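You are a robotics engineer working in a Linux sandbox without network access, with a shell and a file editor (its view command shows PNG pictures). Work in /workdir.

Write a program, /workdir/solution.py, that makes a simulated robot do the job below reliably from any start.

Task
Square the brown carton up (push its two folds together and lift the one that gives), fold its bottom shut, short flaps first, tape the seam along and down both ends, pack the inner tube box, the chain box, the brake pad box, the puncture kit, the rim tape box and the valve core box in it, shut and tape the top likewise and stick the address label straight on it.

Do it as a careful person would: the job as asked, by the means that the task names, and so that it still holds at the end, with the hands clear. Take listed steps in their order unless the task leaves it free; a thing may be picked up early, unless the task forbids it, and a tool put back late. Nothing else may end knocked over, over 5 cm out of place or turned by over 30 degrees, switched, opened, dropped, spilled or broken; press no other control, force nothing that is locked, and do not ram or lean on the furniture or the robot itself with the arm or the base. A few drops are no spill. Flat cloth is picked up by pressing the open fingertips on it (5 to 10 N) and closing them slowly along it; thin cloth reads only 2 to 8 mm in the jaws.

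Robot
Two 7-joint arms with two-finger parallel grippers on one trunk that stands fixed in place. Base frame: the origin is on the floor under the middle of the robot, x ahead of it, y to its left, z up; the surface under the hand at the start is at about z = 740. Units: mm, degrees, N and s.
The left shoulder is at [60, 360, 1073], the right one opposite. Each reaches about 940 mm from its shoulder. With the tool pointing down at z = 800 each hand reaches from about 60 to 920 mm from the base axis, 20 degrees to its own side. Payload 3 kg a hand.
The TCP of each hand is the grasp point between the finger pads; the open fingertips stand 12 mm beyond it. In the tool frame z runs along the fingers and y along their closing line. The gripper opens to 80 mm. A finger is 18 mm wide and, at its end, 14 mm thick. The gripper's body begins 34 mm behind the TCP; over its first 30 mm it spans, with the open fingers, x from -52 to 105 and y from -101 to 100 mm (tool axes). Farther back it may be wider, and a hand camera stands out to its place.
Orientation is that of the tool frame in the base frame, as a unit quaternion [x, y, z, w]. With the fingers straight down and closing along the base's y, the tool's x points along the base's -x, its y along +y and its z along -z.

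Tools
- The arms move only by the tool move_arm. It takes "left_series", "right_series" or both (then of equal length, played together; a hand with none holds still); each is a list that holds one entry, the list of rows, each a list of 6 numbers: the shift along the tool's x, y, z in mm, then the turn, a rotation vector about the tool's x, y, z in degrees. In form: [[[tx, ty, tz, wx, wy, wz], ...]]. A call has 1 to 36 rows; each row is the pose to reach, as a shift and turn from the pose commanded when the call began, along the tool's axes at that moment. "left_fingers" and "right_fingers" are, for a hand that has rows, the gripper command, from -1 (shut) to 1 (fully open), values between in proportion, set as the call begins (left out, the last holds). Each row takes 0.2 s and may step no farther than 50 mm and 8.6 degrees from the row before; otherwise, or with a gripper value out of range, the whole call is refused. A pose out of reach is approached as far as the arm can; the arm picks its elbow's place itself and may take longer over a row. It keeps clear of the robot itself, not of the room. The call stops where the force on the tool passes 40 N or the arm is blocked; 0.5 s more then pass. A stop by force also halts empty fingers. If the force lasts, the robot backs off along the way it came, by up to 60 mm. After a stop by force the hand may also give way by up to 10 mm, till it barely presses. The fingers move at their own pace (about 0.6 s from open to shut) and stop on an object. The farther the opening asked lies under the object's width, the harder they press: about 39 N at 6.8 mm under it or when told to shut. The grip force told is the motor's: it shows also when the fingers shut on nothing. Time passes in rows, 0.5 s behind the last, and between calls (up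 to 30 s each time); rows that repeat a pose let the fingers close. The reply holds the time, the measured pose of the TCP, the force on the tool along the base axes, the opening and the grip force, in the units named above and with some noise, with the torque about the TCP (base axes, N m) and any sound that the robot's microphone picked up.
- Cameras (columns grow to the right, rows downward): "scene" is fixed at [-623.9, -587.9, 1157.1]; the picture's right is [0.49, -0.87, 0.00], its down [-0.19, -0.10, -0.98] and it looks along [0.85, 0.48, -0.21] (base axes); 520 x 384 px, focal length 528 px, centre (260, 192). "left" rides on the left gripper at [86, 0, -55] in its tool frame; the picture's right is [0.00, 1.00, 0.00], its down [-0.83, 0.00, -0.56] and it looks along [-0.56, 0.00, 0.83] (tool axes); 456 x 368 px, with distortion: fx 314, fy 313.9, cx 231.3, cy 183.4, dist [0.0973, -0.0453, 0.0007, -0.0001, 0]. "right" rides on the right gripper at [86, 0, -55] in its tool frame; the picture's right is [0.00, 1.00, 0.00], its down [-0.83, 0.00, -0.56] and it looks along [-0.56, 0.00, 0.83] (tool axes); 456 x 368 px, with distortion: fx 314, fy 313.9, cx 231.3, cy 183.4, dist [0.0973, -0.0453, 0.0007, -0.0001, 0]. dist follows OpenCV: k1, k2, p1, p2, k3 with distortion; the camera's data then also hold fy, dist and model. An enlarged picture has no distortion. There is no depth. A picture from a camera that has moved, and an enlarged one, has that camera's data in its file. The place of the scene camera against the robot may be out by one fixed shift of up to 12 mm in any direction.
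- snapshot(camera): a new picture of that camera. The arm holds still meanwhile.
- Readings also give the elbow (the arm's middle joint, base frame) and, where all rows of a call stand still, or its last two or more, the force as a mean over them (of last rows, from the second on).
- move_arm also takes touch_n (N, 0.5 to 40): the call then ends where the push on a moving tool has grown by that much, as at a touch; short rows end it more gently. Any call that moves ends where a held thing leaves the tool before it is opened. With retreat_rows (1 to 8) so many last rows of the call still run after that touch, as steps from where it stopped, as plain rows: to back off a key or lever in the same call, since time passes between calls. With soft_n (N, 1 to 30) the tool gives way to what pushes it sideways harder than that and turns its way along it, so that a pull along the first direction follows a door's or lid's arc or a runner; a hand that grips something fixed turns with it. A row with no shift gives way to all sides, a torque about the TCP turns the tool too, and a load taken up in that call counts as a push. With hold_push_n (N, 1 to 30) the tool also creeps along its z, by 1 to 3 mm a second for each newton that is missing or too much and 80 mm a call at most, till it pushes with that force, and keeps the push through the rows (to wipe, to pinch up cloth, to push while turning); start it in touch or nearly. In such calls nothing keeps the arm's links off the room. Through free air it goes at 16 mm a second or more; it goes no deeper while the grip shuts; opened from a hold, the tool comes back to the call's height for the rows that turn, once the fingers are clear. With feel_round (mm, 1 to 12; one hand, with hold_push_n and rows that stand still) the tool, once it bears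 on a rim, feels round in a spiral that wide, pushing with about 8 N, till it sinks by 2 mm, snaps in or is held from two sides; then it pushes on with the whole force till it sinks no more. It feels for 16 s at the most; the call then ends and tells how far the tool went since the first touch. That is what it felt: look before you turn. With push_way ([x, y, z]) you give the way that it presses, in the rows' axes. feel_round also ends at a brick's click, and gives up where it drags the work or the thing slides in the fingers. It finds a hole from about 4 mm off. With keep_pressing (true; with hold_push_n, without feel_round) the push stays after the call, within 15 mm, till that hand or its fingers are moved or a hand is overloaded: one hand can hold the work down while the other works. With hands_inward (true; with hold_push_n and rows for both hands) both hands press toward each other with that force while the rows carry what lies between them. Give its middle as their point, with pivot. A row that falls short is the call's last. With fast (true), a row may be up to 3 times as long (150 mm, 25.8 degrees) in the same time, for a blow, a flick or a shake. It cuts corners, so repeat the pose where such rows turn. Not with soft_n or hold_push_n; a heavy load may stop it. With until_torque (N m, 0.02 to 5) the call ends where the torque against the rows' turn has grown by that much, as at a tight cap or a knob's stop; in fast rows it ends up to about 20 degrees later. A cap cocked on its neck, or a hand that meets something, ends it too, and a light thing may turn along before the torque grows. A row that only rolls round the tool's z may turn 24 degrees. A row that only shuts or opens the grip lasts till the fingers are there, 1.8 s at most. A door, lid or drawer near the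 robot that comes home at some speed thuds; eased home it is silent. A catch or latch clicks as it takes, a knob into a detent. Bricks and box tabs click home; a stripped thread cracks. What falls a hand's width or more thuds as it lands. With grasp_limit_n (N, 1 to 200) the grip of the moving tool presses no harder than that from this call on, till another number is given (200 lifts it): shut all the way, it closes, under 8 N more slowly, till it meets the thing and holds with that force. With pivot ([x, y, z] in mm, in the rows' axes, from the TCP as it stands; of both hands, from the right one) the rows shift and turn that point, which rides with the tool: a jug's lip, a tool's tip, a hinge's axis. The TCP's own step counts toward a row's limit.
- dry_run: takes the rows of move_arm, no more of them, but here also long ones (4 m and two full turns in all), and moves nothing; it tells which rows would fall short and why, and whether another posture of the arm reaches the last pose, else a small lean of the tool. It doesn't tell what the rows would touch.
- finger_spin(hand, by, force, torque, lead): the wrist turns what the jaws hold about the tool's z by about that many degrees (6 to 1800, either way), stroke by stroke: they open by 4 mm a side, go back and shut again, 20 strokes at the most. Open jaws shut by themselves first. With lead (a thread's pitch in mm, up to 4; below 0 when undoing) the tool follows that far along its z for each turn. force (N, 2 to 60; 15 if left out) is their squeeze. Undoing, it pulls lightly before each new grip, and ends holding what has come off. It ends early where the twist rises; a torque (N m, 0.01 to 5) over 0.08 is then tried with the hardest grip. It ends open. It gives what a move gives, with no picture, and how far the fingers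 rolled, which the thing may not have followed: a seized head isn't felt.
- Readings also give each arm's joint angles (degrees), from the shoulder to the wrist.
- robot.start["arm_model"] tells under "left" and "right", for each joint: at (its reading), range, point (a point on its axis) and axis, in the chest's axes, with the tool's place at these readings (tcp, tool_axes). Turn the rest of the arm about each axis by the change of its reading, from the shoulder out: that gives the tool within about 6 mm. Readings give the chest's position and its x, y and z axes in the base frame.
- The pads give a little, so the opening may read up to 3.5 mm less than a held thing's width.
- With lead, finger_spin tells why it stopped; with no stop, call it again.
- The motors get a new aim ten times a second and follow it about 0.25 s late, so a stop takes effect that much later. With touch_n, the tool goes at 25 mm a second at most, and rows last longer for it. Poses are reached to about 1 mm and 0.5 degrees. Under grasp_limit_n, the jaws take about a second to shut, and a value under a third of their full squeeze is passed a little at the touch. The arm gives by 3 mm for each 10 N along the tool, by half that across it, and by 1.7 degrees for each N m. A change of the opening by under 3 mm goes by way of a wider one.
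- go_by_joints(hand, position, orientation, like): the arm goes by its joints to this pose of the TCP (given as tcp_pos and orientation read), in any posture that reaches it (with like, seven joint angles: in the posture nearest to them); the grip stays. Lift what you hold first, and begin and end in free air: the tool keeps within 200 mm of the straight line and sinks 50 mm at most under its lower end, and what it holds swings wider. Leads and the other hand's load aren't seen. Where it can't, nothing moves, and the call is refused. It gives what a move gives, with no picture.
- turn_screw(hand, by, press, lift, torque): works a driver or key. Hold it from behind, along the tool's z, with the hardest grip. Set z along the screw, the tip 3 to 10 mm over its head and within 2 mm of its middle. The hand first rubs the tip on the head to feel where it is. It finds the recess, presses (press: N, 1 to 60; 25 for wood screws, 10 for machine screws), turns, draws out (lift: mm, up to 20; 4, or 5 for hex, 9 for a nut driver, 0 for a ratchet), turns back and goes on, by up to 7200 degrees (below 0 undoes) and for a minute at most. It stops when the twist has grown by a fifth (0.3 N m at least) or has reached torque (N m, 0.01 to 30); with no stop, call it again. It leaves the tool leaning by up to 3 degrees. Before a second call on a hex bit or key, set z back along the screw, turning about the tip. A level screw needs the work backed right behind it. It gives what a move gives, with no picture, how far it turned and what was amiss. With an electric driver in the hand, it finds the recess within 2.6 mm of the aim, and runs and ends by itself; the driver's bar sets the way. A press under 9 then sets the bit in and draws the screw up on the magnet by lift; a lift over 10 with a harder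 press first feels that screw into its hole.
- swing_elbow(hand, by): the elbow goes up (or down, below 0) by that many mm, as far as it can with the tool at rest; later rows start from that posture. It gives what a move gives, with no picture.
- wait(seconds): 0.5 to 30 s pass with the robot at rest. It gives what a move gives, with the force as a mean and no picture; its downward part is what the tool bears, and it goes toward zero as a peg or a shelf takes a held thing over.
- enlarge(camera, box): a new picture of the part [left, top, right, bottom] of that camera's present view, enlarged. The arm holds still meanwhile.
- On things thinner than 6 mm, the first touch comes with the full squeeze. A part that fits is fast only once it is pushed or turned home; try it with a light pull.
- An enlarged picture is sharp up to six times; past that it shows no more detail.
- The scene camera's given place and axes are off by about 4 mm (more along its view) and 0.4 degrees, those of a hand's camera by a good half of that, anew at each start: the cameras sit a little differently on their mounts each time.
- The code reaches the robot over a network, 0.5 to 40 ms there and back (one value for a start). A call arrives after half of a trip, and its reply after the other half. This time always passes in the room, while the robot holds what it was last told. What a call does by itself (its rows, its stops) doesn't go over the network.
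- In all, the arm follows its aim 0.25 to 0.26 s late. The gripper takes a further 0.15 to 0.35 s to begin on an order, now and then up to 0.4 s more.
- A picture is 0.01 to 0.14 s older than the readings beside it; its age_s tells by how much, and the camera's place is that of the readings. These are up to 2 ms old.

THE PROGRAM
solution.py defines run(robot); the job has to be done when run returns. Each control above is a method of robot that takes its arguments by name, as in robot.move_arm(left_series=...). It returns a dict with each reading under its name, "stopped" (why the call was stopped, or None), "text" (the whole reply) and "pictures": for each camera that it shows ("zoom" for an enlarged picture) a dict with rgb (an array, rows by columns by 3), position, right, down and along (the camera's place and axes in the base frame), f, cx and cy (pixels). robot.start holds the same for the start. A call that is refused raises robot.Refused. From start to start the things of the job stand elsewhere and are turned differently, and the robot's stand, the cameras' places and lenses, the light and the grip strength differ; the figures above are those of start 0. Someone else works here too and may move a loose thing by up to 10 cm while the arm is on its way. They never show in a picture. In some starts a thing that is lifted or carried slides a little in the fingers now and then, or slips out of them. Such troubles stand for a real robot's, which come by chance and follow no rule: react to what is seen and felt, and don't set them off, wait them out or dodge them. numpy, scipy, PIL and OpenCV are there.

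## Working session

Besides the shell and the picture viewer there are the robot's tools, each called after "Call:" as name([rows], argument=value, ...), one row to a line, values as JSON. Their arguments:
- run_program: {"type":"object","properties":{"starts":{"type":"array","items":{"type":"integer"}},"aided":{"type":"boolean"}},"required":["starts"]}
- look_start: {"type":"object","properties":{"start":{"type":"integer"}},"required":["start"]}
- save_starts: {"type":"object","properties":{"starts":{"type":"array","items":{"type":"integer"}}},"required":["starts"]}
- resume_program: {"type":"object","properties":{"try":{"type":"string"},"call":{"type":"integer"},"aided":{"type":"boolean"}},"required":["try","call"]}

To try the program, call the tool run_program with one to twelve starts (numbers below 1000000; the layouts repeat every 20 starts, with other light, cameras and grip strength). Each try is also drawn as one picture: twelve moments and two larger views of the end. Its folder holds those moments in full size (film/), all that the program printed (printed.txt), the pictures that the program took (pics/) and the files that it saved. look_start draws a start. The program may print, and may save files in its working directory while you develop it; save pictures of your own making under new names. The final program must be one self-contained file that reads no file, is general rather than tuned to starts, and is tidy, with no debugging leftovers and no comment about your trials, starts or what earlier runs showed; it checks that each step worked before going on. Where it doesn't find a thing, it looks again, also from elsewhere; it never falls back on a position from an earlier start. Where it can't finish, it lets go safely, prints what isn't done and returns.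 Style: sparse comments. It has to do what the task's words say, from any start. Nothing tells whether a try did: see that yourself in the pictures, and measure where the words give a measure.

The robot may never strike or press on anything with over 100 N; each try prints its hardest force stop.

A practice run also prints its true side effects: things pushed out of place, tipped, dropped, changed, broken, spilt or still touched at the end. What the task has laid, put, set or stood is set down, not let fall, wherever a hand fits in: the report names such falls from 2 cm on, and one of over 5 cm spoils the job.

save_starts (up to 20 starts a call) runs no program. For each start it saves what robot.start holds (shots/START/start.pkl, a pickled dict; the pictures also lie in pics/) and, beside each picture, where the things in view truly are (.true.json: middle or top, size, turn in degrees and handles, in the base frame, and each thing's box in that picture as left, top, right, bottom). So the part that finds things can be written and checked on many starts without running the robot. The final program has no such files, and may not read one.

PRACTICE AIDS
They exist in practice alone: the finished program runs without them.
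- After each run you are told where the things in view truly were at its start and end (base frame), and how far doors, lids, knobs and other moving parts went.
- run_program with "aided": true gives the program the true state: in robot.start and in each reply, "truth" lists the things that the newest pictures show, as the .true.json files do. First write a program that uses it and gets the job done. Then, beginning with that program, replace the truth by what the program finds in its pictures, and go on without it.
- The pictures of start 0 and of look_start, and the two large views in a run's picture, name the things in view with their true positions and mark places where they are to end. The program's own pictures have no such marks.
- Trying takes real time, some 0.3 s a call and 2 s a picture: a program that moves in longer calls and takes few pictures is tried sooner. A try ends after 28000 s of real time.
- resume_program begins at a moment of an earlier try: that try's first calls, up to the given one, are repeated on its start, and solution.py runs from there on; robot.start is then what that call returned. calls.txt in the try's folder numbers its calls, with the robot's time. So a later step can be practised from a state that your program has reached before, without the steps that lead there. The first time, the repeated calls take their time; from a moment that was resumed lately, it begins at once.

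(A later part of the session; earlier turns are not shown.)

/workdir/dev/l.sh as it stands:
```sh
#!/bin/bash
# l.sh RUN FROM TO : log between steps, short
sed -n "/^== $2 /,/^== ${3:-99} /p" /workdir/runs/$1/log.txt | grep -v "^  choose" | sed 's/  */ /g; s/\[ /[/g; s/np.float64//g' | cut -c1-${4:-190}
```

```bash
cd /workdir; cat src/d_things.py; cat src/z_run.py
```

```text
# ---------------------------------------------------------------- the things of the job

GOODS = {  # size (long, wide, high) and hue, in the order of packing
    'puncture kit': ((75, 40, 22), 'green'),
    'rim tape box': ((50, 50, 24), 'yellow'),
    'valve core box': ((50, 34, 24), None),
    'brake pad box': ((78, 36, 30), 'red'),
    'inner tube box': ((115, 50, 42), 'blue'),
    'chain box': ((95, 55, 28), None),
}
LABEL_Z = TABLE + 75
RIM_BOTTOM_UP, RIM_UPRIGHT, LID = 177, 101, 104.5
HINGE = {'long': (Y, 75, 0, 76, 3.5), 'short': (X, 110, -4, 72, 1)}  # outward, offset, drop, length, face


def rigid(*parts, z=TABLE):
    return lambda p: [apply(spot(*p[:3], z), part) for part in parts]


# The flat carton's origin is the middle of its lower long wall; x runs toward the top flaps.
flat_model = rigid(np.vstack([block((-127, 127), (-259,), (4, 12)), block((-127, 127), (-42,), (12,))]),
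                   block((-127, 127), (-108, 108), (0, 3.5)),
                   np.vstack([block((-122, 122), (108,), (3, 7)), block((-122, 122), (-40,), (12,))]))
# The gun's origin is its roller; x runs from the handle toward it, and z from the side plate to the hub.
GUN_HANDLE, GUN_HUB = block((-294, -163), (19.5, 41), (-13, 13)), disc(-105, 57, 37, (24,))
GUN_ROLL, GUN_ROLLER = disc(-105, 57, 52.5, (-26, 24)), disc(0, 0, 13, (-30, 28))
GUN_PLATE = np.array([(x, y, -28) for x, y in ((-190, 15), (-190, 70), (-95, 60), (0, 10), (0, -10))], float)
GUN_HEAD = np.vstack([GUN_ROLL, GUN_ROLLER])
GUN_RESTS = (0, 0), (-6, 90), (0, 180)  # pitch and roll: on its plate, on its belly and on its hub
LABEL = block((-57, 57), (-38, 38), (0,))
leaflet_model = rigid(np.vstack([block((0,), (-210, 210), (0,)), block((80,), (-210, 210), (110,))]))


def gun_pose(p):
    """For p = (x, y, yaw, pitch, roll), with the head on the bench."""
    R = rot(Z, p[2]) @ rot(Y, p[3]) @ rot(X, p[4])
    return vec(*p[:2], TABLE - (GUN_HEAD @ R[2]).min()), R


def gun_model(p, parts=(GUN_HANDLE, GUN_HUB)):
    return [apply(gun_pose(p), part) for part in parts]


def box_model(size):
    return rigid(block((-size[0] / 2, size[0] / 2), (-size[1] / 2, size[1] / 2), (0, size[2])))


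def box_score(hue):
    def score(view):
        other = [v for name, v in view.hues.items() if name != hue] + [view.card * (hue not in ('yellow', 'red'))]
        return view.thing * (1 - cv2.medianBlur(np.max(other, 0), 5))
    return score


def red_score(view):
    return view.hues['red']


def flap_frame(kind, side, rim, a):
    """Hinge point, outward, along the flap and out of its outer face, for a flap folded inward by a."""
    axis, offset, drop = HINGE[kind][:3]
    out = side * axis
    return out * offset + (rim + drop) * Z, out, Z * cos(a) - out * sin(a), out * cos(a) + Z * sin(a)


FLAPS = (('short', 1), ('short', -1), ('long', 1), ('long', -1))


def carton_model(rim):
    """The standing carton for p = (x, y, yaw, shear, the four angles of its upper FLAPS); x runs along the seam."""
    def model(p):
        parts = [block((-113.5, 113.5), (-78.5, 78.5), (1, rim - 1))]
        for (kind, side), a in zip(FLAPS, p[4:]):
            hinge, out, along, face = flap_frame(kind, side, rim, a)
            half = 108 if kind == 'long' else 73
            parts.append(hinge + block((-half, half), (0, HINGE[kind][3]), (0, 3.5)) @ [skew(Z) @ out, along, face])
        shear = np.array([[1, 0, 0], [sin(p[3]), 1, 0], [0, 0, 1]])
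        return [apply(spot(*p[:3]), part @ shear) for part in parts]
    return model


def tube_model(p):
    """The squared carton lying on its long wall, for p = (x, y, yaw, shear)."""
    ends = [(s * 113.5 + z * sin(p[3]), z * cos(p[3])) for s in (1, -1) for z in (0, 157)]
    return [apply(spot(*p[:3]), [(x, y, z) for x in (-125, 125) for y, z in ends])]


def find_box(views, name, free, near=None, tumbled=False):
    """A box on the bench as (x, y, yaw, long, wide, high), among the places that `free` accepts, or None."""
    (a, b, c), hue = GOODS[name]
    best = 0.6, None
    for bias, size in ((1, (a, b, c)), (0.93, (a, c, b)), (0.87, (b, c, a)))[:3 if tumbled else 1]:
        model = box_model(size)
        for merit, p in find(views, box_score(hue), model, np.arange(0, 180, 12.), near, 330 if near is None else 240, 9, 3):
            if hue:
                inside = [(v.hues[hue], v.mask(model(p)) * v.valid > 0) for v in views]
                merit *= 0.72 + 0.28 * ramp(max(h[m].sum() / max(m.sum(), 300) for h, m in inside), 0, 0.3)
            if merit * bias > best[0] and free(p):
                best = merit * bias, vec(*p, *size)
    return best[1]


def find_flat(views, near=None):
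    """The place of the flat carton; the slit between its upper flaps tells the two ends apart."""
    merit, p = find(views, lambda v: v.card, flat_model, np.arange(0, 180, 6.), near)[0]
    turned = vec(*apply(spot(*p), (0, -150, 0))[:2], p[2] - 180)

    def slit(q):
        lines = [[v.values(v.light, apply(spot(*q), block((-110, -90, -70, 70, 90, 110), (y,), (12,))))
                  for y in range(-47, -32)] for v in views]
        return min([np.ptp([np.mean(s) for s in line]) * -1 for line in lines if min(map(len, line)) > 2] + [0])
    p, share = fit([(v, v.card, flat_model) for v in views], min(p, turned, key=slit), (9, 9, 5), (6, 4, 3))
    return p if min(merit, share) > 0.45 else None


def find_sheared(views, model, near):
    """The place and shear at which the model of a carton with yielding corners matches best."""
    merit = 0
    for shear in (0, 12, -12, 24, -24):
        more, q = find(views, lambda v: v.card, lambda q: model((*q, shear)), near[2] + np.arange(-24, 25, 6.), near, 130)[0]
        if more > merit + 0.1 or not shear:
            merit, p = more, vec(*q, shear)
        if merit > 0.7:
            break
    return p


def find_tube(views, near):
    """The place and shear of the squared carton lying on its side, or None."""
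    p, share = fit([(v, v.card, tube_model) for v in views], find_sheared(views, tube_model, near), (15, 15, 10, 15))
    return p if share > 0.5 else None


def find_carton(views, rim, near, flaps):
    """The standing carton's p for carton_model, or None; a flap that does not show keeps its given angle."""
    model = carton_model(rim)
    p = vec(*find_sheared(views, lambda q: model((*q, *flaps)), near), *flaps)
    sights = [(v, v.card, model) for v in views]
    gains = [(v, (v.card - 0.5) * v.valid) for v in views]

    def cover(q):
        return sum(gain[v.mask(model(q)) > 0].sum() for v, gain in gains)

    def refine(q):
        for _ in range(2):
            for k, expected in enumerate(flaps, 4):
                trials = [np.r_[q[:k], a, q[k + 1:]] for a in (expected, *range(-90, 91, 9))]
                q = max(trials, key=lambda trial: cover(trial) - 3 * abs(trial[k] - expected))
            q, share = fit(sights, q, (15, 15, 10, 4, 10, 10, 10, 10), (10, 7, 5, 4, 3, 3))
        return q, share
    guesses = [p] if np.linalg.norm(p[:2] - near[:2]) < 8 else [p, vec(*near, 0, *flaps)]
    p, share = max(map(refine, guesses), key=lambda pair: cover(pair[0]))
    return p if share > 0.5 else None


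def find_gun(views, near=None):
    """The gun's p for gun_pose, or None; it is taken to lie flat unless leaning matches clearly better."""
    def match(tilt):
        merit, p = find(views, red_score, lambda q: gun_model((*q, tilt, -tilt)), np.arange(-180, 180, 6.), near, 400 if near is None else 260)[0]
        return merit, vec(*p, tilt, -tilt)
    merit, p = match(0)
    if merit < 0.8 and near is not None:
        sights = [(v, red_score(v), gun_model) for v in views]
        q, share = max((fit(sights, match(tilt)[1], (20, 20, 10, 10, 10), (24, 16, 10, 7, 5, 4, 3, 3)) for tilt in (8, 16, 24)), key=lambda pair: pair[1])
        if share > max(merit + 0.1, 0.6) and np.hypot(*q[3:]) > 5 and q[3] > 0:
            return q
    return p if merit > 0.5 else None


def find_tumbled_gun(views, near, edge):
    """The gun's p for gun_pose in whichever way it has come to rest on the bench, or None."""
    def handle(p):
        return gun_model((*p, *rest), [np.minimum(GUN_HANDLE, (-203, 99, 99)) if rest[1] == 180 else GUN_HANDLE])

    def whole(p):
        return gun_model((*p, *rest), [GUN_HANDLE, GUN_ROLL, GUN_ROLLER, GUN_PLATE])
    sights = [sight for v in views for sight in ((v, red_score(v), handle), (v, v.thing, whole))]
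    best = 0.45, None
    for rest, yaws in itertools.product(GUN_RESTS, np.arange(-180, 180, 6.).reshape(3, -1)):
        merit, p = find(views, red_score, handle, yaws, near, 450)[0]
        if merit > 0.6 and apply(spot(*p), -90 * X)[0] > edge:
            p, share = fit(sights, p, (15, 15, 10))
            if share > best[0]:
                best = share, vec(*p, *rest)
    return best[1]


def handle_edge(view, tool):
    """A point, in the tool's frame, on the upper edge of the held gun's handle; its width tells its distance."""
    points, middle = [], int(view.K[0, 2])
    for row in range(170, 231, 5):
        red = view.hues['red'][row] > 0.5
        a, b = middle - np.argmin(red[middle::-1]), middle + np.argmin(red[middle:])
        ray = view.axes @ np.linalg.solve(view.K, ((a + b) / 2, row, 1))
        points.append(view.eye + ray * view.K[0, 0] * 22 / max(b - a - 1, 1))
    return apply(inv(tool), np.median(points, 0))


def find_label(views, near=None, z=LABEL_Z):
    radius = 330 if near is None else 100
    merit, p = find(views, lambda v: v.white, rigid(LABEL, z=z), np.arange(-90, 90, 8.), near, radius, count=2)[0]
    return vec(*p[:2], wrap(p[2], 180)) if merit > 0.6 else None


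def find_leaflet(views, near):
    """The place of the foot of the slanting leaflet behind the work, or None."""
    hits = [search(v, (v.thing + v.grey) / 2, leaflet_model, near, np.arange(-25, 26, 5.), 200, 25)[0] for v in views]
    fits = [fit([(v, v.thing, leaflet_model) for v in views], (x, y, yaw + turn), (40, 60, 10), (24, 18, 12, 8, 5))
            for contrast, x, y, yaw in sorted(hits)[-3:] for turn in (-7, 0, 7) if contrast > 0.15]
    p, share = max(fits, key=lambda pair: pair[1], default=(None, 0))
    return p if share > 0.3 else None


def find_edge(views):
    """How far ahead the bench begins."""
    xs, begins = np.arange(100., 600, 2), []
    for view in views:
        mat = (1 - view.thing) * view.valid
        for y in view.eye[1] + np.arange(-150, 151, 30):
            line = sample(mat, view.project(block(xs, (y,), (TABLE,)))[None])[0] > 0.7
            runs = np.flatnonzero(np.convolve(line, np.ones(8), 'valid') == 8)
            begins += list(xs[runs[:1]])
    return np.percentile(begins, 20)


def tape_contrast(views, carton, rim):
    """How much more orange than the card the middle is, at the worst place on the seam and the two ends."""
    def contrast(view, xs, zs):
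        parts = [view.values(view.red - view.blue, apply(carton, block(xs, ys, zs)))
                 for ys in ((7, 10), (-7, -10), (-50, -42, 42, 50))]
        plus, minus, card = (np.median(part) if len(part) else np.inf for part in parts)
        return min(plus, minus) - card if max(plus, minus) < np.inf else 0
    tops = [max(contrast(view, (x - 4, x, x + 4), (rim + 3.5,)) for view in views) for x in range(-90, 91, 30)]
    ends = [contrast(view, (side * 113.5,), rim - vec(25, 28, 31)) for view, side in zip(views, (1, -1))]
    return min(tops + ends)


def run(robot):
    job = Job(robot)
    steps = job.steps()
    for done, (name, step) in enumerate(steps):
        try:
            job.attempt(name, step)
        except Failed as trouble:
            print(f'Stopped, because {trouble}. Not done:', '; '.join(name for name, _ in steps[done:]))
            return
    print('The carton is packed, taped and labelled.')
```

```bash
cd /workdir; ls runs/091_start373 runs/091_start373/pics | head -80; cut -c1-220 runs/091_start373/printed.txt | tail -50
```

```text
runs/091_start373:
calls.txt
ck00.pkl
ck01.pkl
ck02.pkl
ck03.pkl
ck04.pkl
ck05.pkl
ck06.pkl
end_left.png
end_right.png
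end_scene.png
film
film.png
log.txt
pics
printed.txt
solution.py
v010_flat.pkl
v010_flat.png
v013_flat.pkl
v013_flat.png
v017_hover.pkl
v017_hover.png
v029_tube.pkl
v029_tube.png
v043_carton.pkl
v043_carton.png
v050_carton.pkl
v050_carton.png
v063_carton.pkl
v063_carton.png
v071_carton.pkl
v071_carton.png
v075_gun.pkl
v075_gun.png
v077_gun.pkl
v077_gun.png
v091_carton.pkl
v091_carton.png
v095_gun.pkl
v095_gun.png
v097_gun.pkl
v097_gun.png
v109_gun.pkl
v109_gun.png
v126_carton.pkl
v126_carton.png
v130_gun.pkl
v130_gun.png
v132_gun.pkl
v132_gun.png
v144_gun.pkl
v144_gun.png
v160_carton.pkl
v160_carton.png
v164_gun.pkl
v164_gun.png
v166_gun.pkl
v166_gun.png
v177_gun.pkl
v177_gun.png
v193_carton.pkl
v193_carton.png
v197_gun.pkl
v197_gun.png
v199_gun.pkl
v199_gun.png
v210_gun.pkl
v210_gun.png
v226_carton.pkl
v226_carton.png

runs/091_start373/pics:
000_left.json
000_left.png
000_right.json
000_right.png
000_scene.json
000_scene.png
tape the bottom: stopped in row 12 (right hand): the held thing left the tool; the commanded pose is now the measured one
tape the bottom: the tape gun is not to be seen
tape the bottom: the tape gun is not to be seen
tape the bottom: the tape gun is not to be seen
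tape the bottom: the tape gun is not to be seen
```

View /workdir/runs/091_start373/v109_gun.png

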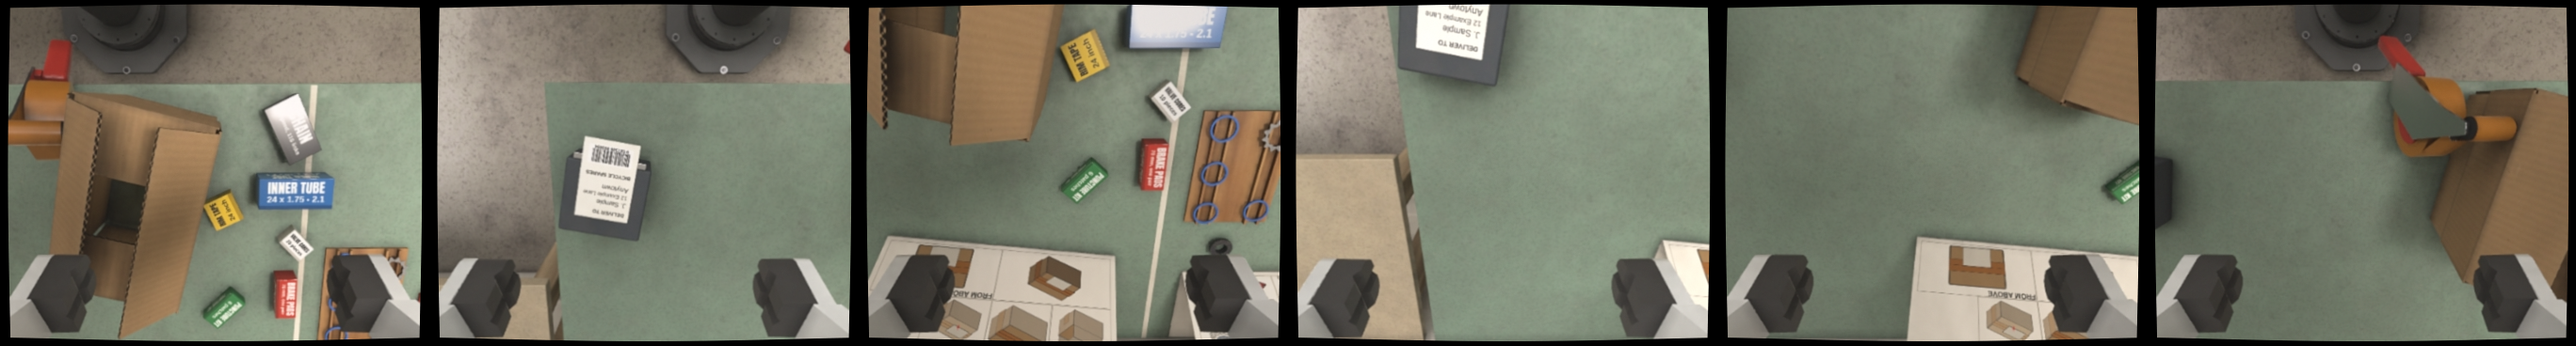

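View /workdir/runs/091_start373/film.png

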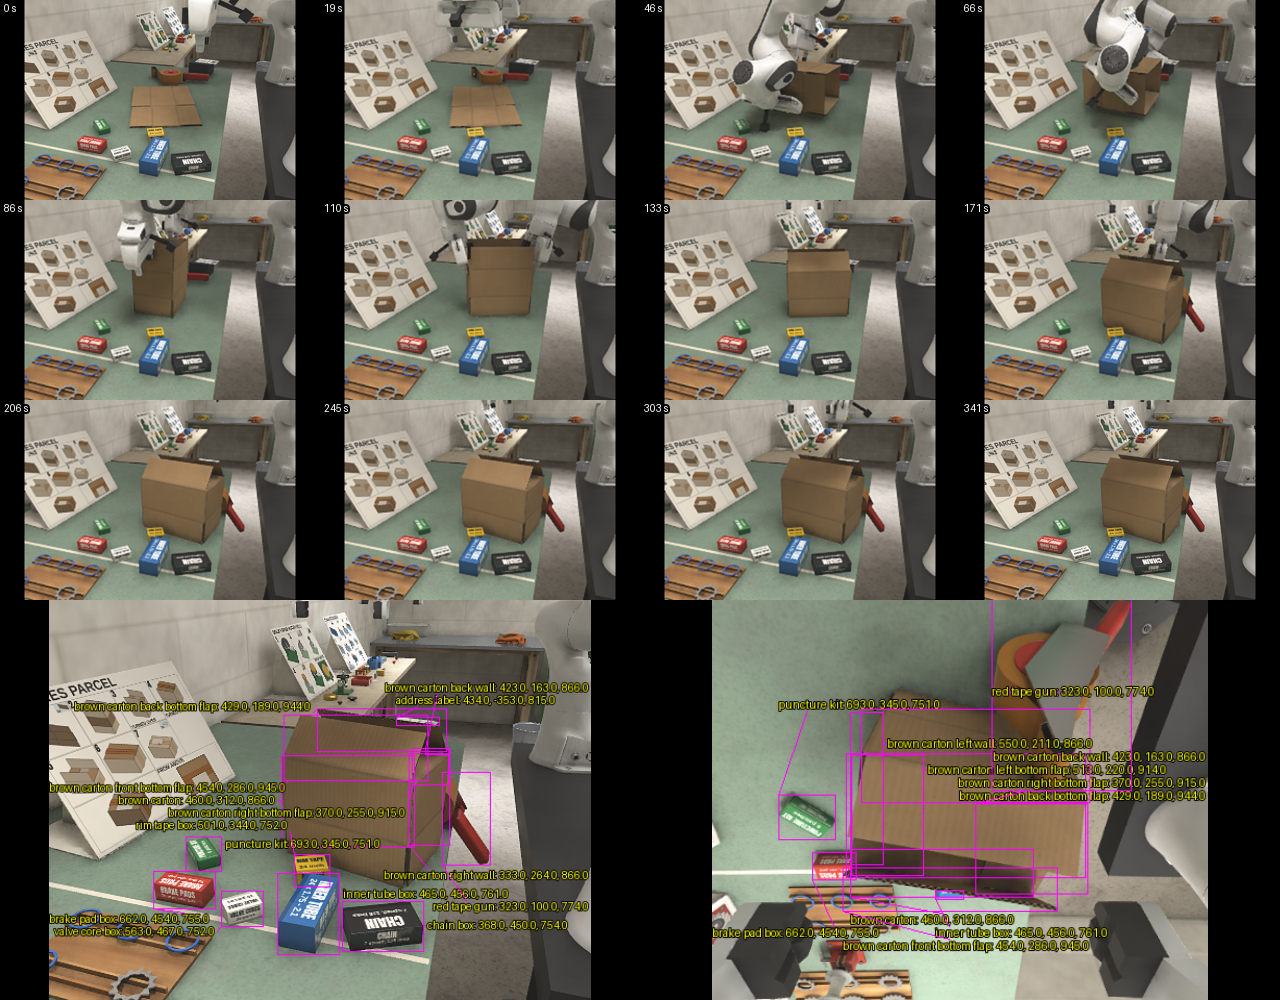

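```bash
cd /workdir; cat tmp/g1.py; cat tmp/ck.py; cat src/c_vision.py
```

```text
exec(open('/workdir/tmp/ck.py').read())
import glob,time,sys
fs=['083_start118/v206_gun','084_start116/v038_scanflipped','086_start116/v038_scanflipped','086_start116/v076_scanback']+['083_start%d/v010_flat'%k for k in (101,112,116)]
f0=fit; S=[]
def fit(s,*a):
    r=f0(s,*a)
    if len(a)==2: L=sys._getframe(1).f_locals; S.append('%d:%d/%d/%d'%(L['rest'][1],r[0][2],100*L['merit'],100*r[1]))
    return r
for f in fs:
    vs=views('/workdir/runs/%s.pkl'%f); j=loadck('083'+f.split('/')[0][3:],6); near=j.gun; S.clear()
    t0=time.time(); r=find_tumbled_gun(vs,near,j.edge)
    print(f,len(vs),*S,r,'%.1fs'%(time.time()-t0))
exec(open('/workdir/tmp/rv.py').read())
class Dummy: pass
def loadck(run,i):
    ck=pickle.load(open(f'/workdir/runs/{run}/ck{i:02d}.pkl','rb'))
    st=dict(ck['start'])
    for h in HANDS:
        st[h+'_tcp_pos']=ck['bot']['aim'][h][0]; st[h+'_orientation']=Rotation.from_matrix(ck['bot']['aim'][h][1]).as_quat(); st[h+'_ft_force']=[0,0,0]
    d=Dummy(); d.start=st; job=Job(d); job.__dict__.update(ck['job']); job.bot.__dict__.update(ck['bot']); return job

# ---------------------------------------------------------------- vision

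CAMERA_AT = vec(86, 0, -55)
CAMERA_ALONG = unit(vec(-0.5614, 0, 0.8275))
MAT_TINT = vec(-0.12, -0.11)
CARD_TINT = vec(0.31, -0.18)


def camera_pose(target, side, tilt, distance):
    """The hand pose that looks at `target` from the direction `side`, `tilt` off the vertical."""
    along = -Z * cos(tilt) - side * sin(tilt)
    down = Z * -sin(tilt) + side * cos(tilt)
    world = np.column_stack([np.cross(-down, along), -down, along])
    R = world @ np.column_stack([Y, np.cross(CAMERA_ALONG, Y), CAMERA_ALONG]).T
    return target - along * distance - R @ CAMERA_AT, R


def ramp(v, low, high):
    return np.clip((v - low) / (high - low), 0, 1).astype(np.float32)


def fill(shape, outlines):
    mask = np.zeros(shape, np.uint8)
    for points in outlines:
        points = np.round(np.clip(points, -2e4, 2e4) * 16).astype(np.int32)
        cv2.fillConvexPoly(mask, cv2.convexHull(points), 1, shift=4)
    return mask


def sample(image, uv, border=0.0):
    uv = np.clip(uv, -9999, 9999).astype(np.float32)
    return cv2.remap(image, uv[..., 0], uv[..., 1], cv2.INTER_LINEAR,
                     borderMode=cv2.BORDER_CONSTANT, borderValue=border)


class View:
    """A picture without distortion, with its colours taken relative to the bench mat."""

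    def __init__(self, picture, tool, gap, hidden=()):
        self.K = np.array([[picture['f'], 0, picture['cx']],
                           [0, picture.get('fy', picture['f']), picture['cy']], [0, 0, 1]])
        self.eye = vec(*picture['position'])
        self.axes = np.column_stack([picture['right'], picture['down'], picture['along']])
        dist = vec(*picture.get('dist', [0] * 5))
        self.rgb = cv2.undistort(np.ascontiguousarray(picture['rgb']), self.K, dist)
        self.shape = self.rgb.shape[:2]
        fingers = [apply(tool, block((-14, 13), (s * (gap / 2 - 2), s * (gap / 2 + 24)), (-34, 14)))
                   for s in (1, -1)]
        inside = cv2.undistort(np.full(self.shape, 255, np.uint8), self.K, dist) > 250
        self.valid = (inside & (self.mask(fingers + list(hidden)) == 0)).astype(np.float32)

        log = np.log(cv2.GaussianBlur(self.rgb.astype(np.float32), (0, 0), 0.7) + 6)
        tint = log[..., [0, 2]] - log[..., 1:2]
        light = log.mean(2)
        grey = self.mask([apply(tool, block((-4, 8), (s * (gap / 2 + 4), s * (gap / 2 + 12)), (-25, 6)))
                          for s in (1, -1)])
        mat = np.median(tint[grey > 0], 0) + MAT_TINT
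        for radius in (0.09, 0.07, 0.05, 0.05):
            is_mat = (np.linalg.norm(tint - mat, axis=2) < radius) & (self.valid > 0)
            if is_mat.sum() > 2000:
                mat = np.median(tint[is_mat], 0)
        tint[np.median(self.rgb, 2) > 247] = mat - MAT_TINT
        self.red, self.blue = np.moveaxis((tint - mat).astype(np.float32), 2, 0)
        light -= np.median(light[is_mat] if is_mat.any() else light)
        weight = is_mat.astype(np.float32)
        self.light = light - cv2.blur(light * weight, (91, 91)) / (cv2.blur(weight, (91, 91)) + 0.02)

    def project(self, points):
        q = (points - self.eye) @ self.axes
        return q[..., :2] / np.maximum(q[..., 2:], 5) * self.K.diagonal()[:2] + self.K[:2, 2]

    def mask(self, parts):
        return fill(self.shape, [self.project(p) for p in parts
                                 if ((p - self.eye) @ self.axes[:, 2]).min() > 5])

    def onto(self, points, z):
        """Where the rays through these points meet the level z."""
        d = points - self.eye
        return self.eye + d * (z - self.eye[2]) / np.minimum(d[..., 2:], -1)

    def values(self, image, points):
        """The image's values at those of the points that are in sight."""
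        uv = self.project(np.asarray(points, float))[None]
        return sample(image, uv)[sample(self.valid, uv) > 0.99]

    def hues(self):
        r, b = self.red, self.blue
        return {'blue': ramp(b - r, 0.1, 0.25) * ramp(b, 0.1, 0.2),
                'red': ramp(r + b, 0.3, 0.45) * ramp(r - b, 0.15, 0.3),
                'green': ramp(-r, 0.05, 0.12) * ramp(-b, 0.03, 0.08),
                'yellow': ramp(-b - r, 0.1, 0.25) * ramp(r, 0.05, 0.12)}

    def card(self):
        along = (self.red * CARD_TINT[0] + self.blue * CARD_TINT[1]) / (CARD_TINT @ CARD_TINT)
        across = np.abs(self.red * CARD_TINT[1] - self.blue * CARD_TINT[0]) / np.linalg.norm(CARD_TINT)
        return ramp(along, 0.25, 0.8) * ramp(across / np.maximum(along, 1), 0.22, 0.14)

    def thing(self):
        return np.maximum(ramp(np.hypot(self.red, self.blue), 0.05, 0.13), ramp(self.light, 0.25, 0.4))

    def grey(self):
        return ramp(np.hypot(self.red + MAT_TINT[0], self.blue + MAT_TINT[1]), 0.13, 0.07)

    def white(self):
        return self.grey * ramp(self.light, 0.15, 0.4)


def search(view, score, model, guess, yaws, radius, ring=14, count=1):
    """The best places (contrast, x, y, yaw) for the outline of model((x, y, yaw)) near a guess."""
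    parts = model((*guess, yaws[0]))
    z = np.mean([p[:, 2].mean() for p in parts])
    extent = min(np.linalg.norm(view.onto(np.vstack(parts), z)[:, :2] - guess, axis=1).max(), 500)
    step = np.clip(extent / 25, 3.5, 8)
    half = int((extent + 2 * ring) / step)
    n = half + int(radius / step)
    a, b = np.meshgrid(*[np.arange(-n, n + 1) * step] * 2)
    uv = view.project(np.dstack([a + guess[0], b + guess[1], np.full_like(a, z)]))
    plan = sample((score - 0.5) * view.valid, uv)
    kernel = cv2.getStructuringElement(cv2.MORPH_ELLIPSE, (2 * round(ring / step) + 1,) * 2)
    maps = []
    for yaw in yaws:
        outlines = [(view.onto(p, z)[:, :2] - guess) / step + half for p in model((*guess, yaw))]
        inner = fill((2 * half + 1,) * 2, outlines).astype(np.float32)
        outer = cv2.dilate(inner, kernel) - inner
        maps.append(cv2.matchTemplate(plan, inner / inner.sum() - outer / outer.sum(), cv2.TM_CCORR))
    best, which = np.max(maps, 0), np.argmax(maps, 0)
    found = []
    for _ in range(count):
        i, j = np.unravel_index(best.argmax(), best.shape)
        found.append((best[i, j], guess[0] + (j - n + half) * step, guess[1] + (i - n + half) * step,
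                      yaws[which[i, j]]))
        best[max(i - 11, 0):i + 12, max(j - 11, 0):j + 12] = -1
    return found


def outline_points(view, parts):
    """Points on the outline of convex parts, as (corner, next corner, share, pixel, outward normal)."""
    uv = view.project(np.vstack(parts))
    first, second, share, start = [], [], [], 0
    for part in parts:
        hull = start + cv2.convexHull(uv[start:start + len(part)].astype(np.float32), returnPoints=False).ravel()
        for a, b in zip(hull, np.roll(hull, -1)):
            n = int(min(np.linalg.norm(uv[b] - uv[a]) / 4 + 0.3, 150))
            first += [a] * n
            second += [b] * n
            share += [(k + 0.5) / n for k in range(n)]
        start += len(part)
    first, second, share = np.array(first, int), np.array(second, int), np.array(share)[:, None]
    edge = uv[second] - uv[first]
    normal = edge[:, ::-1] * (1, -1) / np.linalg.norm(edge, axis=1, keepdims=True)
    pixel = uv[first] + share * edge
    covered = view.mask(parts).astype(np.float32)
    keep = np.ones(len(pixel), bool)
    for d in (-3, 2, 5) if len(pixel) else ():
        probe = (pixel + d * normal)[None]
        keep &= (sample(view.valid, probe)[0] > 0.99) & ((d < 0) | (sample(covered, probe)[0] < 0.5))
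    return first[keep], second[keep], share[keep], pixel[keep], normal[keep]


def fit(sights, guess, spread, reaches=(14, 10, 7, 5, 4, 3, 3)):
    """Moves the outline of model(p) onto the score's edges, for each (view, score, model) in sights.

    Returns p and the share of the visible outline that lies on an edge.
    The outline may swell evenly, by blur and, from close by, by an error in the camera's place."""
    p, swell = np.array(guess, float), 0
    distance = min(np.linalg.norm(view.eye - model(p)[0].mean(0)) for view, _, model in sights)
    prior = 1 / np.square([*spread, max(0.7, (300 / distance) ** 2 / 2)])
    nudges = np.diag(np.minimum(spread, 5) / 5)
    for reach in reaches:
        offsets = np.arange(-reach - 2.75, reach + 3, 0.5)
        where = offsets[6:-5] - 0.25
        shapes, J, gaps, strength = {}, [], [], []
        for view, score, model in sights:
            if model not in shapes:
                shapes[model] = model(p), np.array([np.vstack(model(p + e)) for e in nudges])
            parts, nudged = shapes[model]
            first, second, share, pixel, normal = outline_points(view, parts)
            if not len(pixel):
                continue
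            line = pixel[:, None] + (offsets[:, None] + swell) * normal[:, None]
            total = np.pad(np.cumsum(sample(score, line), 1), ((0, 0), (1, 0)))
            drop = (2 * total[:, 6:-6] - total[:, :-12] - total[:, 12:]) / 6
            drop *= sample(view.valid, line)[:, 11:] > 0.99
            k = np.argmax(drop * (1 - 0.35 * (where / reach) ** 2), 1)
            gaps.append(where[k])
            strength.append(drop[np.arange(len(k)), k])
            moved = (view.project(nudged) - view.project(np.vstack(parts))) / nudges.diagonal()[:, None, None]
            J.append(((moved[:, first] * (1 - share) + moved[:, second] * share) * normal).sum(2).T)
        if not J:
            return p, 0.0
        gaps, strength = np.concatenate(gaps), np.concatenate(strength)
        J = np.column_stack([np.vstack(J), np.ones(len(gaps))])
        move, pull = np.zeros(len(prior)), prior * np.append(guess - p, 0.7 - swell)
        for scale in (reach, reach / 2, reach / 3):
            w = 0.2 * ramp(strength, 0.2, 0.5) / (1 + ((gaps - J @ move) / scale) ** 2) ** 2
            move = np.linalg.solve(J.T @ (J * w[:, None]) + np.diag(prior), J.T @ (w * gaps) + pull)
        p, swell = p + move[:-1], swell + move[-1]
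    return p, np.sum((np.abs(gaps - J @ move) < 2.5) & (strength > 0.3)) / max(len(gaps), 25)


def find(views, scorer, model, yaws, near=None, radius=330, ring=14, count=1):
    """Candidates (merit, (x, y, yaw)) for a rigid thing, near a place or anywhere in the views."""
    sights = [(view, scorer(view), model) for view in views]
    rough = []
    for view, score, _ in sights:
        guess = view.onto(view.eye + view.axes[:, 2], TABLE)[:2] if near is None else vec(*near[:2])
        rough += [(*hit, view, score) for hit in search(view, score, model, guess, yaws, radius, ring, count)]
    found = []
    for _, x, y, _, view, score in sorted(rough, key=lambda hit: -hit[0])[:2 * count + 1]:
        contrast, *p = search(view, score, model, vec(x, y), yaws, 30, ring)[0]
        p, share = fit(sights, p, (15, 15, 10), (8, 6, 4, 3, 3))
        found.append((share * min(1, contrast / 0.55), p))
    return sorted(found, key=lambda hit: -hit[0])
```

```bash
cd /workdir; cat src/e_poses.py
```

```text
# ---------------------------------------------------------------- hand poses in the carton's frame
# side is 1 for the left hand and -1 for the right one; press is how far the aim lies inside the card.

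CREASE = -110 * Y  # the edge on which the carton stays while it is opened
LOWERING = [(140, 36, 1), (130, 30, 1), (120, 23, 1), (110, 15, 1), (101, 8, 1)]
TUBE_STANDING = vec(0, 78.5, 126.5), rot(Z, -90) @ rot(Y, 90)
TUBE_GRIP, END_GRIP = 104, 100
GUN_PITCH = 8  # slanting pads hold the handle over a greater length
GUN_GRIP = vec(-168, 33, 1), lean(-X, GUN_PITCH)
GUN_POINTS = apply(inv(GUN_GRIP), GUN_HEAD)
GUN_WEIGHT, GUN_MIDDLE = 4.2 * Z, vec(52, 19, 0)
PARKED = {'left': (vec(430, 400, 1080), DOWN), 'right': (vec(430, -400, 1080), DOWN)}
LABEL_GRIP_SEED = -34, 8, 2, 161, 80, 56, -31
PACKING = {  # place of the box's underside, roll and pitch there, pitch and offset of the grasp
    'puncture kit': ((-52, -32, 8), 18, 8, -4, 24),
    'rim tape box': ((-56, 36, 8), 22, 16, 18, -12),
    'valve core box': ((49, 39, 8), 20, 16, 18, -12),
    'brake pad box': ((50, -31, 8), 18, 8, 2, 25),
    'inner tube box': ((3, 0, 4), 0, 8, 8, 0),
    'chain box': ((3, 0, 46), 0, 4, 4, 0),
}


def on_flat(side, press):
    return rest(lean(side * Y, 5), -40, 40, vec(0, side * 110 - 75, 8 - press), Z)


def on_fold(side, x, twist, opening, tip, press, dz=0):
    """On a fold of the flat carton, opened by `opening`, its lower long wall tipped up by `tip`."""
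    if side > 0:
        p = CREASE + (x, 220 * cos(tip) + 3.5 * sin(min(opening, 90)) - press, 2.5 + 220 * sin(tip) + dz)
        return touch(p, lean(Y, np.clip(opening - tip - 48, 0, 70)), (-9, 0, 12))
    p = CREASE + (x, press - 150 * cos(opening - tip), 4.4 + 150 * sin(opening - tip) + dz)
    twist *= np.interp(opening, (25, 60), (1, 0))
    return touch(p, rot(X, 9 + tip) @ rot(Z, twist) @ DOWN, (-9 * np.clip(twist / 5, -1, 1), -40, 12))


def opening_steps(press=7):
    """The opening, tip and press for on_fold, from flat to well past square."""
    return [(a, np.interp(a, (35, 60, 80, 100, 130), (0, 17, 28, 35, 42)), np.interp(a, (11, 25, 60, 90), (press, press / 2, 2, 1)))
            for a in (4, 6, 8, 11, 14, 17, *range(20, 131, 5), 134)]


def underside(opening, tip):
    """Points on the two lower walls of the opening carton."""
    folds = 220 * vec(0, cos(tip), sin(tip)), 150 * vec(0, -cos(opening - tip), sin(opening - tip))
    return np.array([CREASE + x * X + k * fold for x in np.linspace(-127, 127, 12) for k in np.linspace(0, 1, 10) for fold in folds])


def sliding(flat, tube, opening):
    """The carton's frame while it is opened and slides on its crease to the place `tube`."""
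    return between(flat, tube, np.interp(opening, (10, 50, 130), (0, 0.12, 1)), CREASE)


def on_tube(side, press, rolls):
    return touch(vec(0, side * (113.5 - press), TUBE_GRIP), rot(Y, rolls[side < 0]) @ lean(side * Y, 48), (-9, 0, 12))


def on_end(side, press, height, tilt):
    edge = -9 if tilt < 90 else 9
    return touch(vec(side * (113.5 - press), 0, height - edge), lean(side * X, tilt), (edge, 0, 12))


def on_short(side, rim, a, off=0, away=0):
    """One finger on the outer face of a short flap that is folded inward by a."""
    hinge, out, along, face = flap_frame('short', side, rim, a)
    tilt = np.interp(a, (130, 170), (15, 5))
    R = frame(-Z * cos(tilt) - out * sin(tilt), Y)
    if a < 0:
        return touch(hinge + 72 * along + (1 + off) * face + away * out, R, (0, -side * 58, -10))
    p = hinge + np.interp(a, (0, 30, 110, 150), (50, 42, 42, 33)) * along + (1 + off) * face + away * out
    return rest(R, -side * 40, -side * 54, p, face)


def on_long(side, rim, a, off=0, away=0):
    """Both fingers on the outer face of a long flap that is folded inward by a; the right hand leans to make room."""
    hinge, out, along, face = flap_frame('long', side, rim, a)
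    tilt = 12 if side > 0 else np.interp(a, (0, 60), (28, 42))
    if a < -tilt:
        return touch(hinge + 76 * along + (3.5 + off) * face + away * out, lean(out, tilt), (-9, 0, -18))
    return rest(lean(out, tilt), -30, 30, hinge + 45 * along + (3.5 + off) * face + away * out, face)


def in_flap(side, kind, a, off=0):
    """Both fingers on the inner face of a top flap that is bent outward by a."""
    hinge, out, along, face = flap_frame(kind, side, RIM_UPRIGHT, -a)
    return rest(lean(out, np.interp(a, (0, 40), (27, 15))), -27, 27, hinge + (HINGE[kind][3] - 20) * along - off * face, -face)


def on_shorts(dz):
    return rest(lean(Y, 8), -40, 40, vec(0, 48, RIM_UPRIGHT - 0.5 + dz), Z)


def on_seam(rim, dz):
    return touch(vec(-60, 0, rim + 3.5 + dz), lean(X, 0))


def beside_seam(rim, dz):
    return rest(lean(Y, 45), -30, 30, vec(20, 58, rim + 3.5 + dz), Z)


def taping(rim, x, z, tilt, grip=GUN_GRIP):
    """The hand that holds the gun's roller at x along the seam and z over the rim, its handle tilted ahead."""
    ahead, behind = X * sin(tilt) - Z * cos(tilt), X * cos(tilt) + Z * sin(tilt)
    return mul((vec(x, 0, rim + z), np.column_stack([ahead, behind, np.cross(ahead, behind)])), grip)


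def gun_ready(rim):
    return shift(taping(rim, 150, 68, 0), -70 * Y)


def on_tail(p, a):
    """The hand at the end of the handle of a gun that lies on either side and is raised by a on its head."""
    head, ahead = mul(spot(*p[:3]), (13 * X, rot(Y, a))), heading(p[2])
    R = rot(ahead, np.interp(a, (0, 20), (-8, 0))) @ rot(head[1][:, 1], np.interp(a, (0, 65, 90), (0, -38, 0)))
    return apply(head, (-288, 30 * cos(p[4]), 32)), R @ lean(-cos(p[4]) * ahead, 0)


def on_roll(place, a):
    """The hand on the roll of a gun that stands on its belly and is tipped by a toward its plate."""
    return mul(mul(place, (30 * Y, rot(X, -a))), (vec(-110, -30, 98), DOWN))


def on_label(p, slant, curl=52):
    """The fingers at the label's free end, coming from its right side at a slant, the end bent up by `curl`."""
    closing, along = vec(sin(curl), 0, cos(curl)), vec(-cos(curl), 0, sin(curl))
    return touch(vec(*p), frame(Y * cos(slant) - along * sin(slant), Y + along))


def box_grasp(name, size, more_pitch=0):
    pitch, offset = PACKING[name][3:]
    offset = np.clip(offset, 12 - size[0] / 2, size[0] / 2 - 12)
    return touch(vec(0, offset, size[2] / 2 - 12), lean(Y, -pitch - more_pitch))


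def box_release(name, size):
    """The hand that sets a box down in the carton, tilted so that the hand's body stays over the opening."""
    (x, y, z), roll, pitch = PACKING[name][:3]
    grasp = box_grasp(name, size)
    R = rot(Y, -roll * np.sign(x)) @ lean(Y, -pitch) @ grasp[1].T
    return mul((vec(x, y, z + np.abs(R[2]) @ (size[1], size[0], size[2]) / 2), R), grasp)


def flipping(start, end, k):
    """The carton's pose and the hands' tilt when the share k of the turn from bottom up to upright is done."""
    level = between(start, end, k)
    R = level[1] @ rot(X, 180 * k)
    return (level[0] + 190 * Z - R[:, 2] * END_GRIP, R), np.interp(k, (0, 0.35, 0.7, 1), (54, 90, 90, 116))


def both(pose, *cases):
    """The poses of the left and of the right hand for each case."""
    return [[pose(side, *case) for case in cases] for side in (1, -1)]


def joined(*works):
    return [sum(poses, []) for poses in zip(*works)]


def carried(hands, *cartons):
    return [[mul(carton, pose) for carton in cartons for pose in poses] for poses in hands]


class Roller:
    """Guides the tape gun's roller over the carton by feel. Places and forces are (x, z), as in `taping`."""

    def __init__(self, bot, carton, rim, droop):
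        self.bot, self.carton, self.rim = bot, carton, rim
        self.grip = GUN_GRIP[0], lean(-X, GUN_PITCH + droop)
        self.at, self.tilt, self.push, self.normal, self.feeds = vec(0, 0), 0, vec(0, 0), 0, False
        self.width, self.pried = bot.gap('right'), 0

    def go(self, x, z, tilt, step=6, turn=7.5):
        bot, self.at, self.tilt = self.bot, vec(x, z), tilt
        bot.move(right=mul(self.carton, taping(self.rim, x, z, tilt, self.grip)), step=step, turn=turn, hold=1)
        self.feeds |= bot.heard('rip')
        self.pried = bot.gap('right') - self.width
        axes = mul(bot.pose('right'), inv(self.grip))[1]
        ahead = (bot.force('right') + GUN_WEIGHT) @ axes[:, 0]
        # Across the handle, the torque tells the force better than the force reading does.
        torque = 1000 * vec(*bot.reply['right_torque']) + np.cross(axes @ GUN_MIDDLE, GUN_WEIGHT)
        behind = (GUN_GRIP[0][1] * ahead - torque @ axes[:, 2]) / GUN_GRIP[0][0]
        self.push = (axes @ (ahead, behind, 0) @ self.carton[1])[::2]

    def advance(self, length, want, tilt=None, **pace):
        """One step along the surface, pressing more or less so that the push nears `want`."""
        out = vec(cos(self.normal), sin(self.normal))
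        give = 0.3 + cos(self.normal - self.tilt) ** 2
        if self.feeds and self.pried > 0.6 and self.normal != 90:
            want = min(want, 4)
        back = (self.push @ out - want) * give
        if self.push @ out > 2:
            back = max(back, 5 * (self.pried - 1.3))
        self.go(*self.at + length * vec(-out[1], out[0]) + np.clip(back, -3, 6) * out, self.tilt if tilt is None else tilt, **pace)
        if self.pried > 5:
            raise Failed('the roller is caught')

    def presses(self, force, pried):
        """Whether the roller pushes that hard, or as hard as the grip allows."""
        return self.push @ heading(self.normal)[:2] > force or self.pried > pried

    def follow(self, normals, length, want, until):
        """Rolls on over a surface whose normal lies between the two angles."""
        for _ in range(20):
            if until(*self.at):
                return
            turn = wrap(bearing(self.push) + 8 - self.normal) if np.linalg.norm(self.push) > 1.5 else 30
            self.normal = np.clip(self.normal + np.clip(turn, -40, 30), *normals)
            self.advance(length, want)
        raise Failed('the roller does not follow the carton')
```

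```bash
cd /workdir; dev/l.sh 091_start373 71 92 200; grep -l "right hand): the held thing left" runs/0[6-9]*/printed.txt | wc -l; grep "right hand): the held thing left" runs/0[6-9]*/printed.txt | cut -c1-110
```

```text
13
runs/061_start0/printed.txt:tape the bottom: stopped in row 4 (right hand): the held thing left the tool; the 
runs/061_start7/printed.txt:tape the bottom: stopped in row 3 (right hand): the held thing left the tool; the 
runs/067_start24/printed.txt:tape the bottom: stopped in row 9 (right hand): the held thing left the tool; the
runs/067_start33/printed.txt:tape the top: stopped in row 10 (right hand): the held thing left the tool; the c
runs/073_start43/printed.txt:tape the top: stopped in row 15 (right hand): the held thing left the tool; the c
runs/074_start62/printed.txt:tape the top: stopped (right hand): the held thing left the tool; the commanded p
runs/074_start65/printed.txt:tape the bottom: stopped in row 9 (right hand): the held thing left the tool; the
runs/074_start65/printed.txt:tape the bottom: stopped in row 18 (right hand): the held thing left the tool; th
runs/075_start65/printed.txt:tape: stopped in row 3 (right hand): the held thing left the tool; the commanded 
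runs/076_start67/printed.txt:tape the bottom: stopped in row 18 (right hand): the held thing left the tool; th
runs/080_start76/printed.txt:tape the bottom: stopped in row 22 (right hand): the held thing left the tool; th
runs/083_start118/printed.txt:tape the bottom: stopped in row 8 (right hand): the held thing left the tool; th
runs/087_start118/printed.txt:back: stopped in row 3 (right hand): the held thing left the tool; the commanded
runs/091_start373/printed.txt:tape the bottom: stopped in row 12 (right hand): the held thing left the tool; t
```

```bash
cd /workdir; cat dev/l.sh; sed -n 76,92p runs/091_start373/calls.txt | cut -c1-200; grep -n "" runs/091_start373/log.txt | sed -n 95,125p | cut -c1-250
```

```text
#!/bin/bash
# l.sh RUN FROM TO : log between steps, short
sed -n "/^== $2 /,/^== ${3:-99} /p" /workdir/runs/$1/log.txt | grep -v "^  choose" | sed 's/  */ /g; s/\[ /[/g; s/np.float64//g' | cut -c1-${4:-190}
76 139.2 s move_arm
77 139.2 s snapshot
78 140.3 s move_arm
79 142.6 s move_arm
80 144.1 s move_arm
81 145.2 s move_arm
82 147.4 s move_arm
83 147.4 s snapshot
84 152.4 s move_arm
85 155.2 s move_arm
86 156.1 s move_arm
87 156.8 s move_arm
88 161.8 s move_arm
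89 163.2 s go_by_joints
90 163.2 s snapshot
91 163.3 s snapshot
92 165.7 s move_arm
95:    78 move 140s r [ 523 -210  818] F[-0.8  0.1  0.8] g50  
96:    79 move 143s r [ 522 -208  773] F[ 0.8 -0.5 -0.7] g50  
97:    80 move 144s r [ 522 -208  773] F[0.3 0.3 0.3] g30  
98:    81 move 145s r [ 534 -208  772] F[-0.2 -0.9 -0.5] g30  
99:    82 move 147s r [ 535 -206  775] F[0.9 0.6 6. ] g23 T[-32   8  -3]  
100:    84 move 152s r [ 535 -206 1072] F[ 0.3  0.1 -4.7] g22 T[ 4 13  1] [2, 23, 15, 88, 4, 116, 14] 
101:  choose (np.float64(1.912210192763758), [(array([ 534.9, -206.2, 1072. ]), array([[-0.7, -0.1, -0.7],
102:       [-0. ,  1. , -0. ],
103:       [ 0.7,  0. , -0.7]])), (array([ 534.7, -199.7, 1075.1]), array([[-0.7, -0. , -0.7],
104:       [-0. ,  1. , -0. ],
105:       [ 0.7,  0. , -0.7]])), (array([ 534.6, -188.9, 1080. ]), array([[-0.7, -0. , -0.8],
106:       [-0. ,  1. ,  0. ],
107:       [ 0.8,  0. , -0.7]])), (array([ 534.9, -174.1, 1086.6]), array([[-0.6,  0. , -0.8],
108:       [ 0. ,  1. ,  0.1],
109:       [ 0.8,  0. , -0.6]])), (array([ 536.2, -155.6, 1094.5]), array([[-0.6,  0.1, -0.8],
110:       [ 0. ,  1. ,  0.1],
111:       [ 0.8,  0.1, -0.6]])), (array([ 538.9, -133.8, 1103.3]), array([[-0.6,  0.2, -0.8],
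112:       [ 0.1,  1. ,  0.2],
113:       [ 0.8,  0.1, -0.6]])), (array([ 543.4, -109.5, 1112.6]), array([[-0.6,  0.3, -0.8],
114:       [ 0.1,  1. ,  0.3],
115:       [ 0.8,  0.1, -0.6]])), (array([ 550.2,  -83.4, 1121.8]), array([[-0.5,  0.4, -0.8],
116:       [ 0.1,  0.9,  0.3],
117:       [ 0.9,  0.1, -0.5]])), (array([ 559.4,  -56.4, 1130.5]), array([[-0.5,  0.4, -0.8],
118:       [ 0.1,  0.9,  0.4],
119:       [ 0.9,  0.1, -0.5]])), (array([ 570.9,  -29.4, 1138.3]), array([[-0.4,  0.5, -0.7],
120:       [ 0.2,  0.8,  0.5],
121:       [ 0.9,  0.1, -0.4]])), (array([ 584.5,   -3.3, 1144.9]), array([[-0.4,  0.6, -0.7],
122:       [ 0.2,  0.8,  0.6],
123:       [ 0.9,  0.1, -0.4]])), (array([ 599.7,   21. , 1149.9]), array([[-0.3,  0.7, -0.7],
124:       [ 0.2,  0.7,  0.7],
125:       [ 0.9,  0.1, -0.3]])), (array([ 615.8,   43.1, 1153.3]), array([[-0.2,  0.8, -0.6],
```

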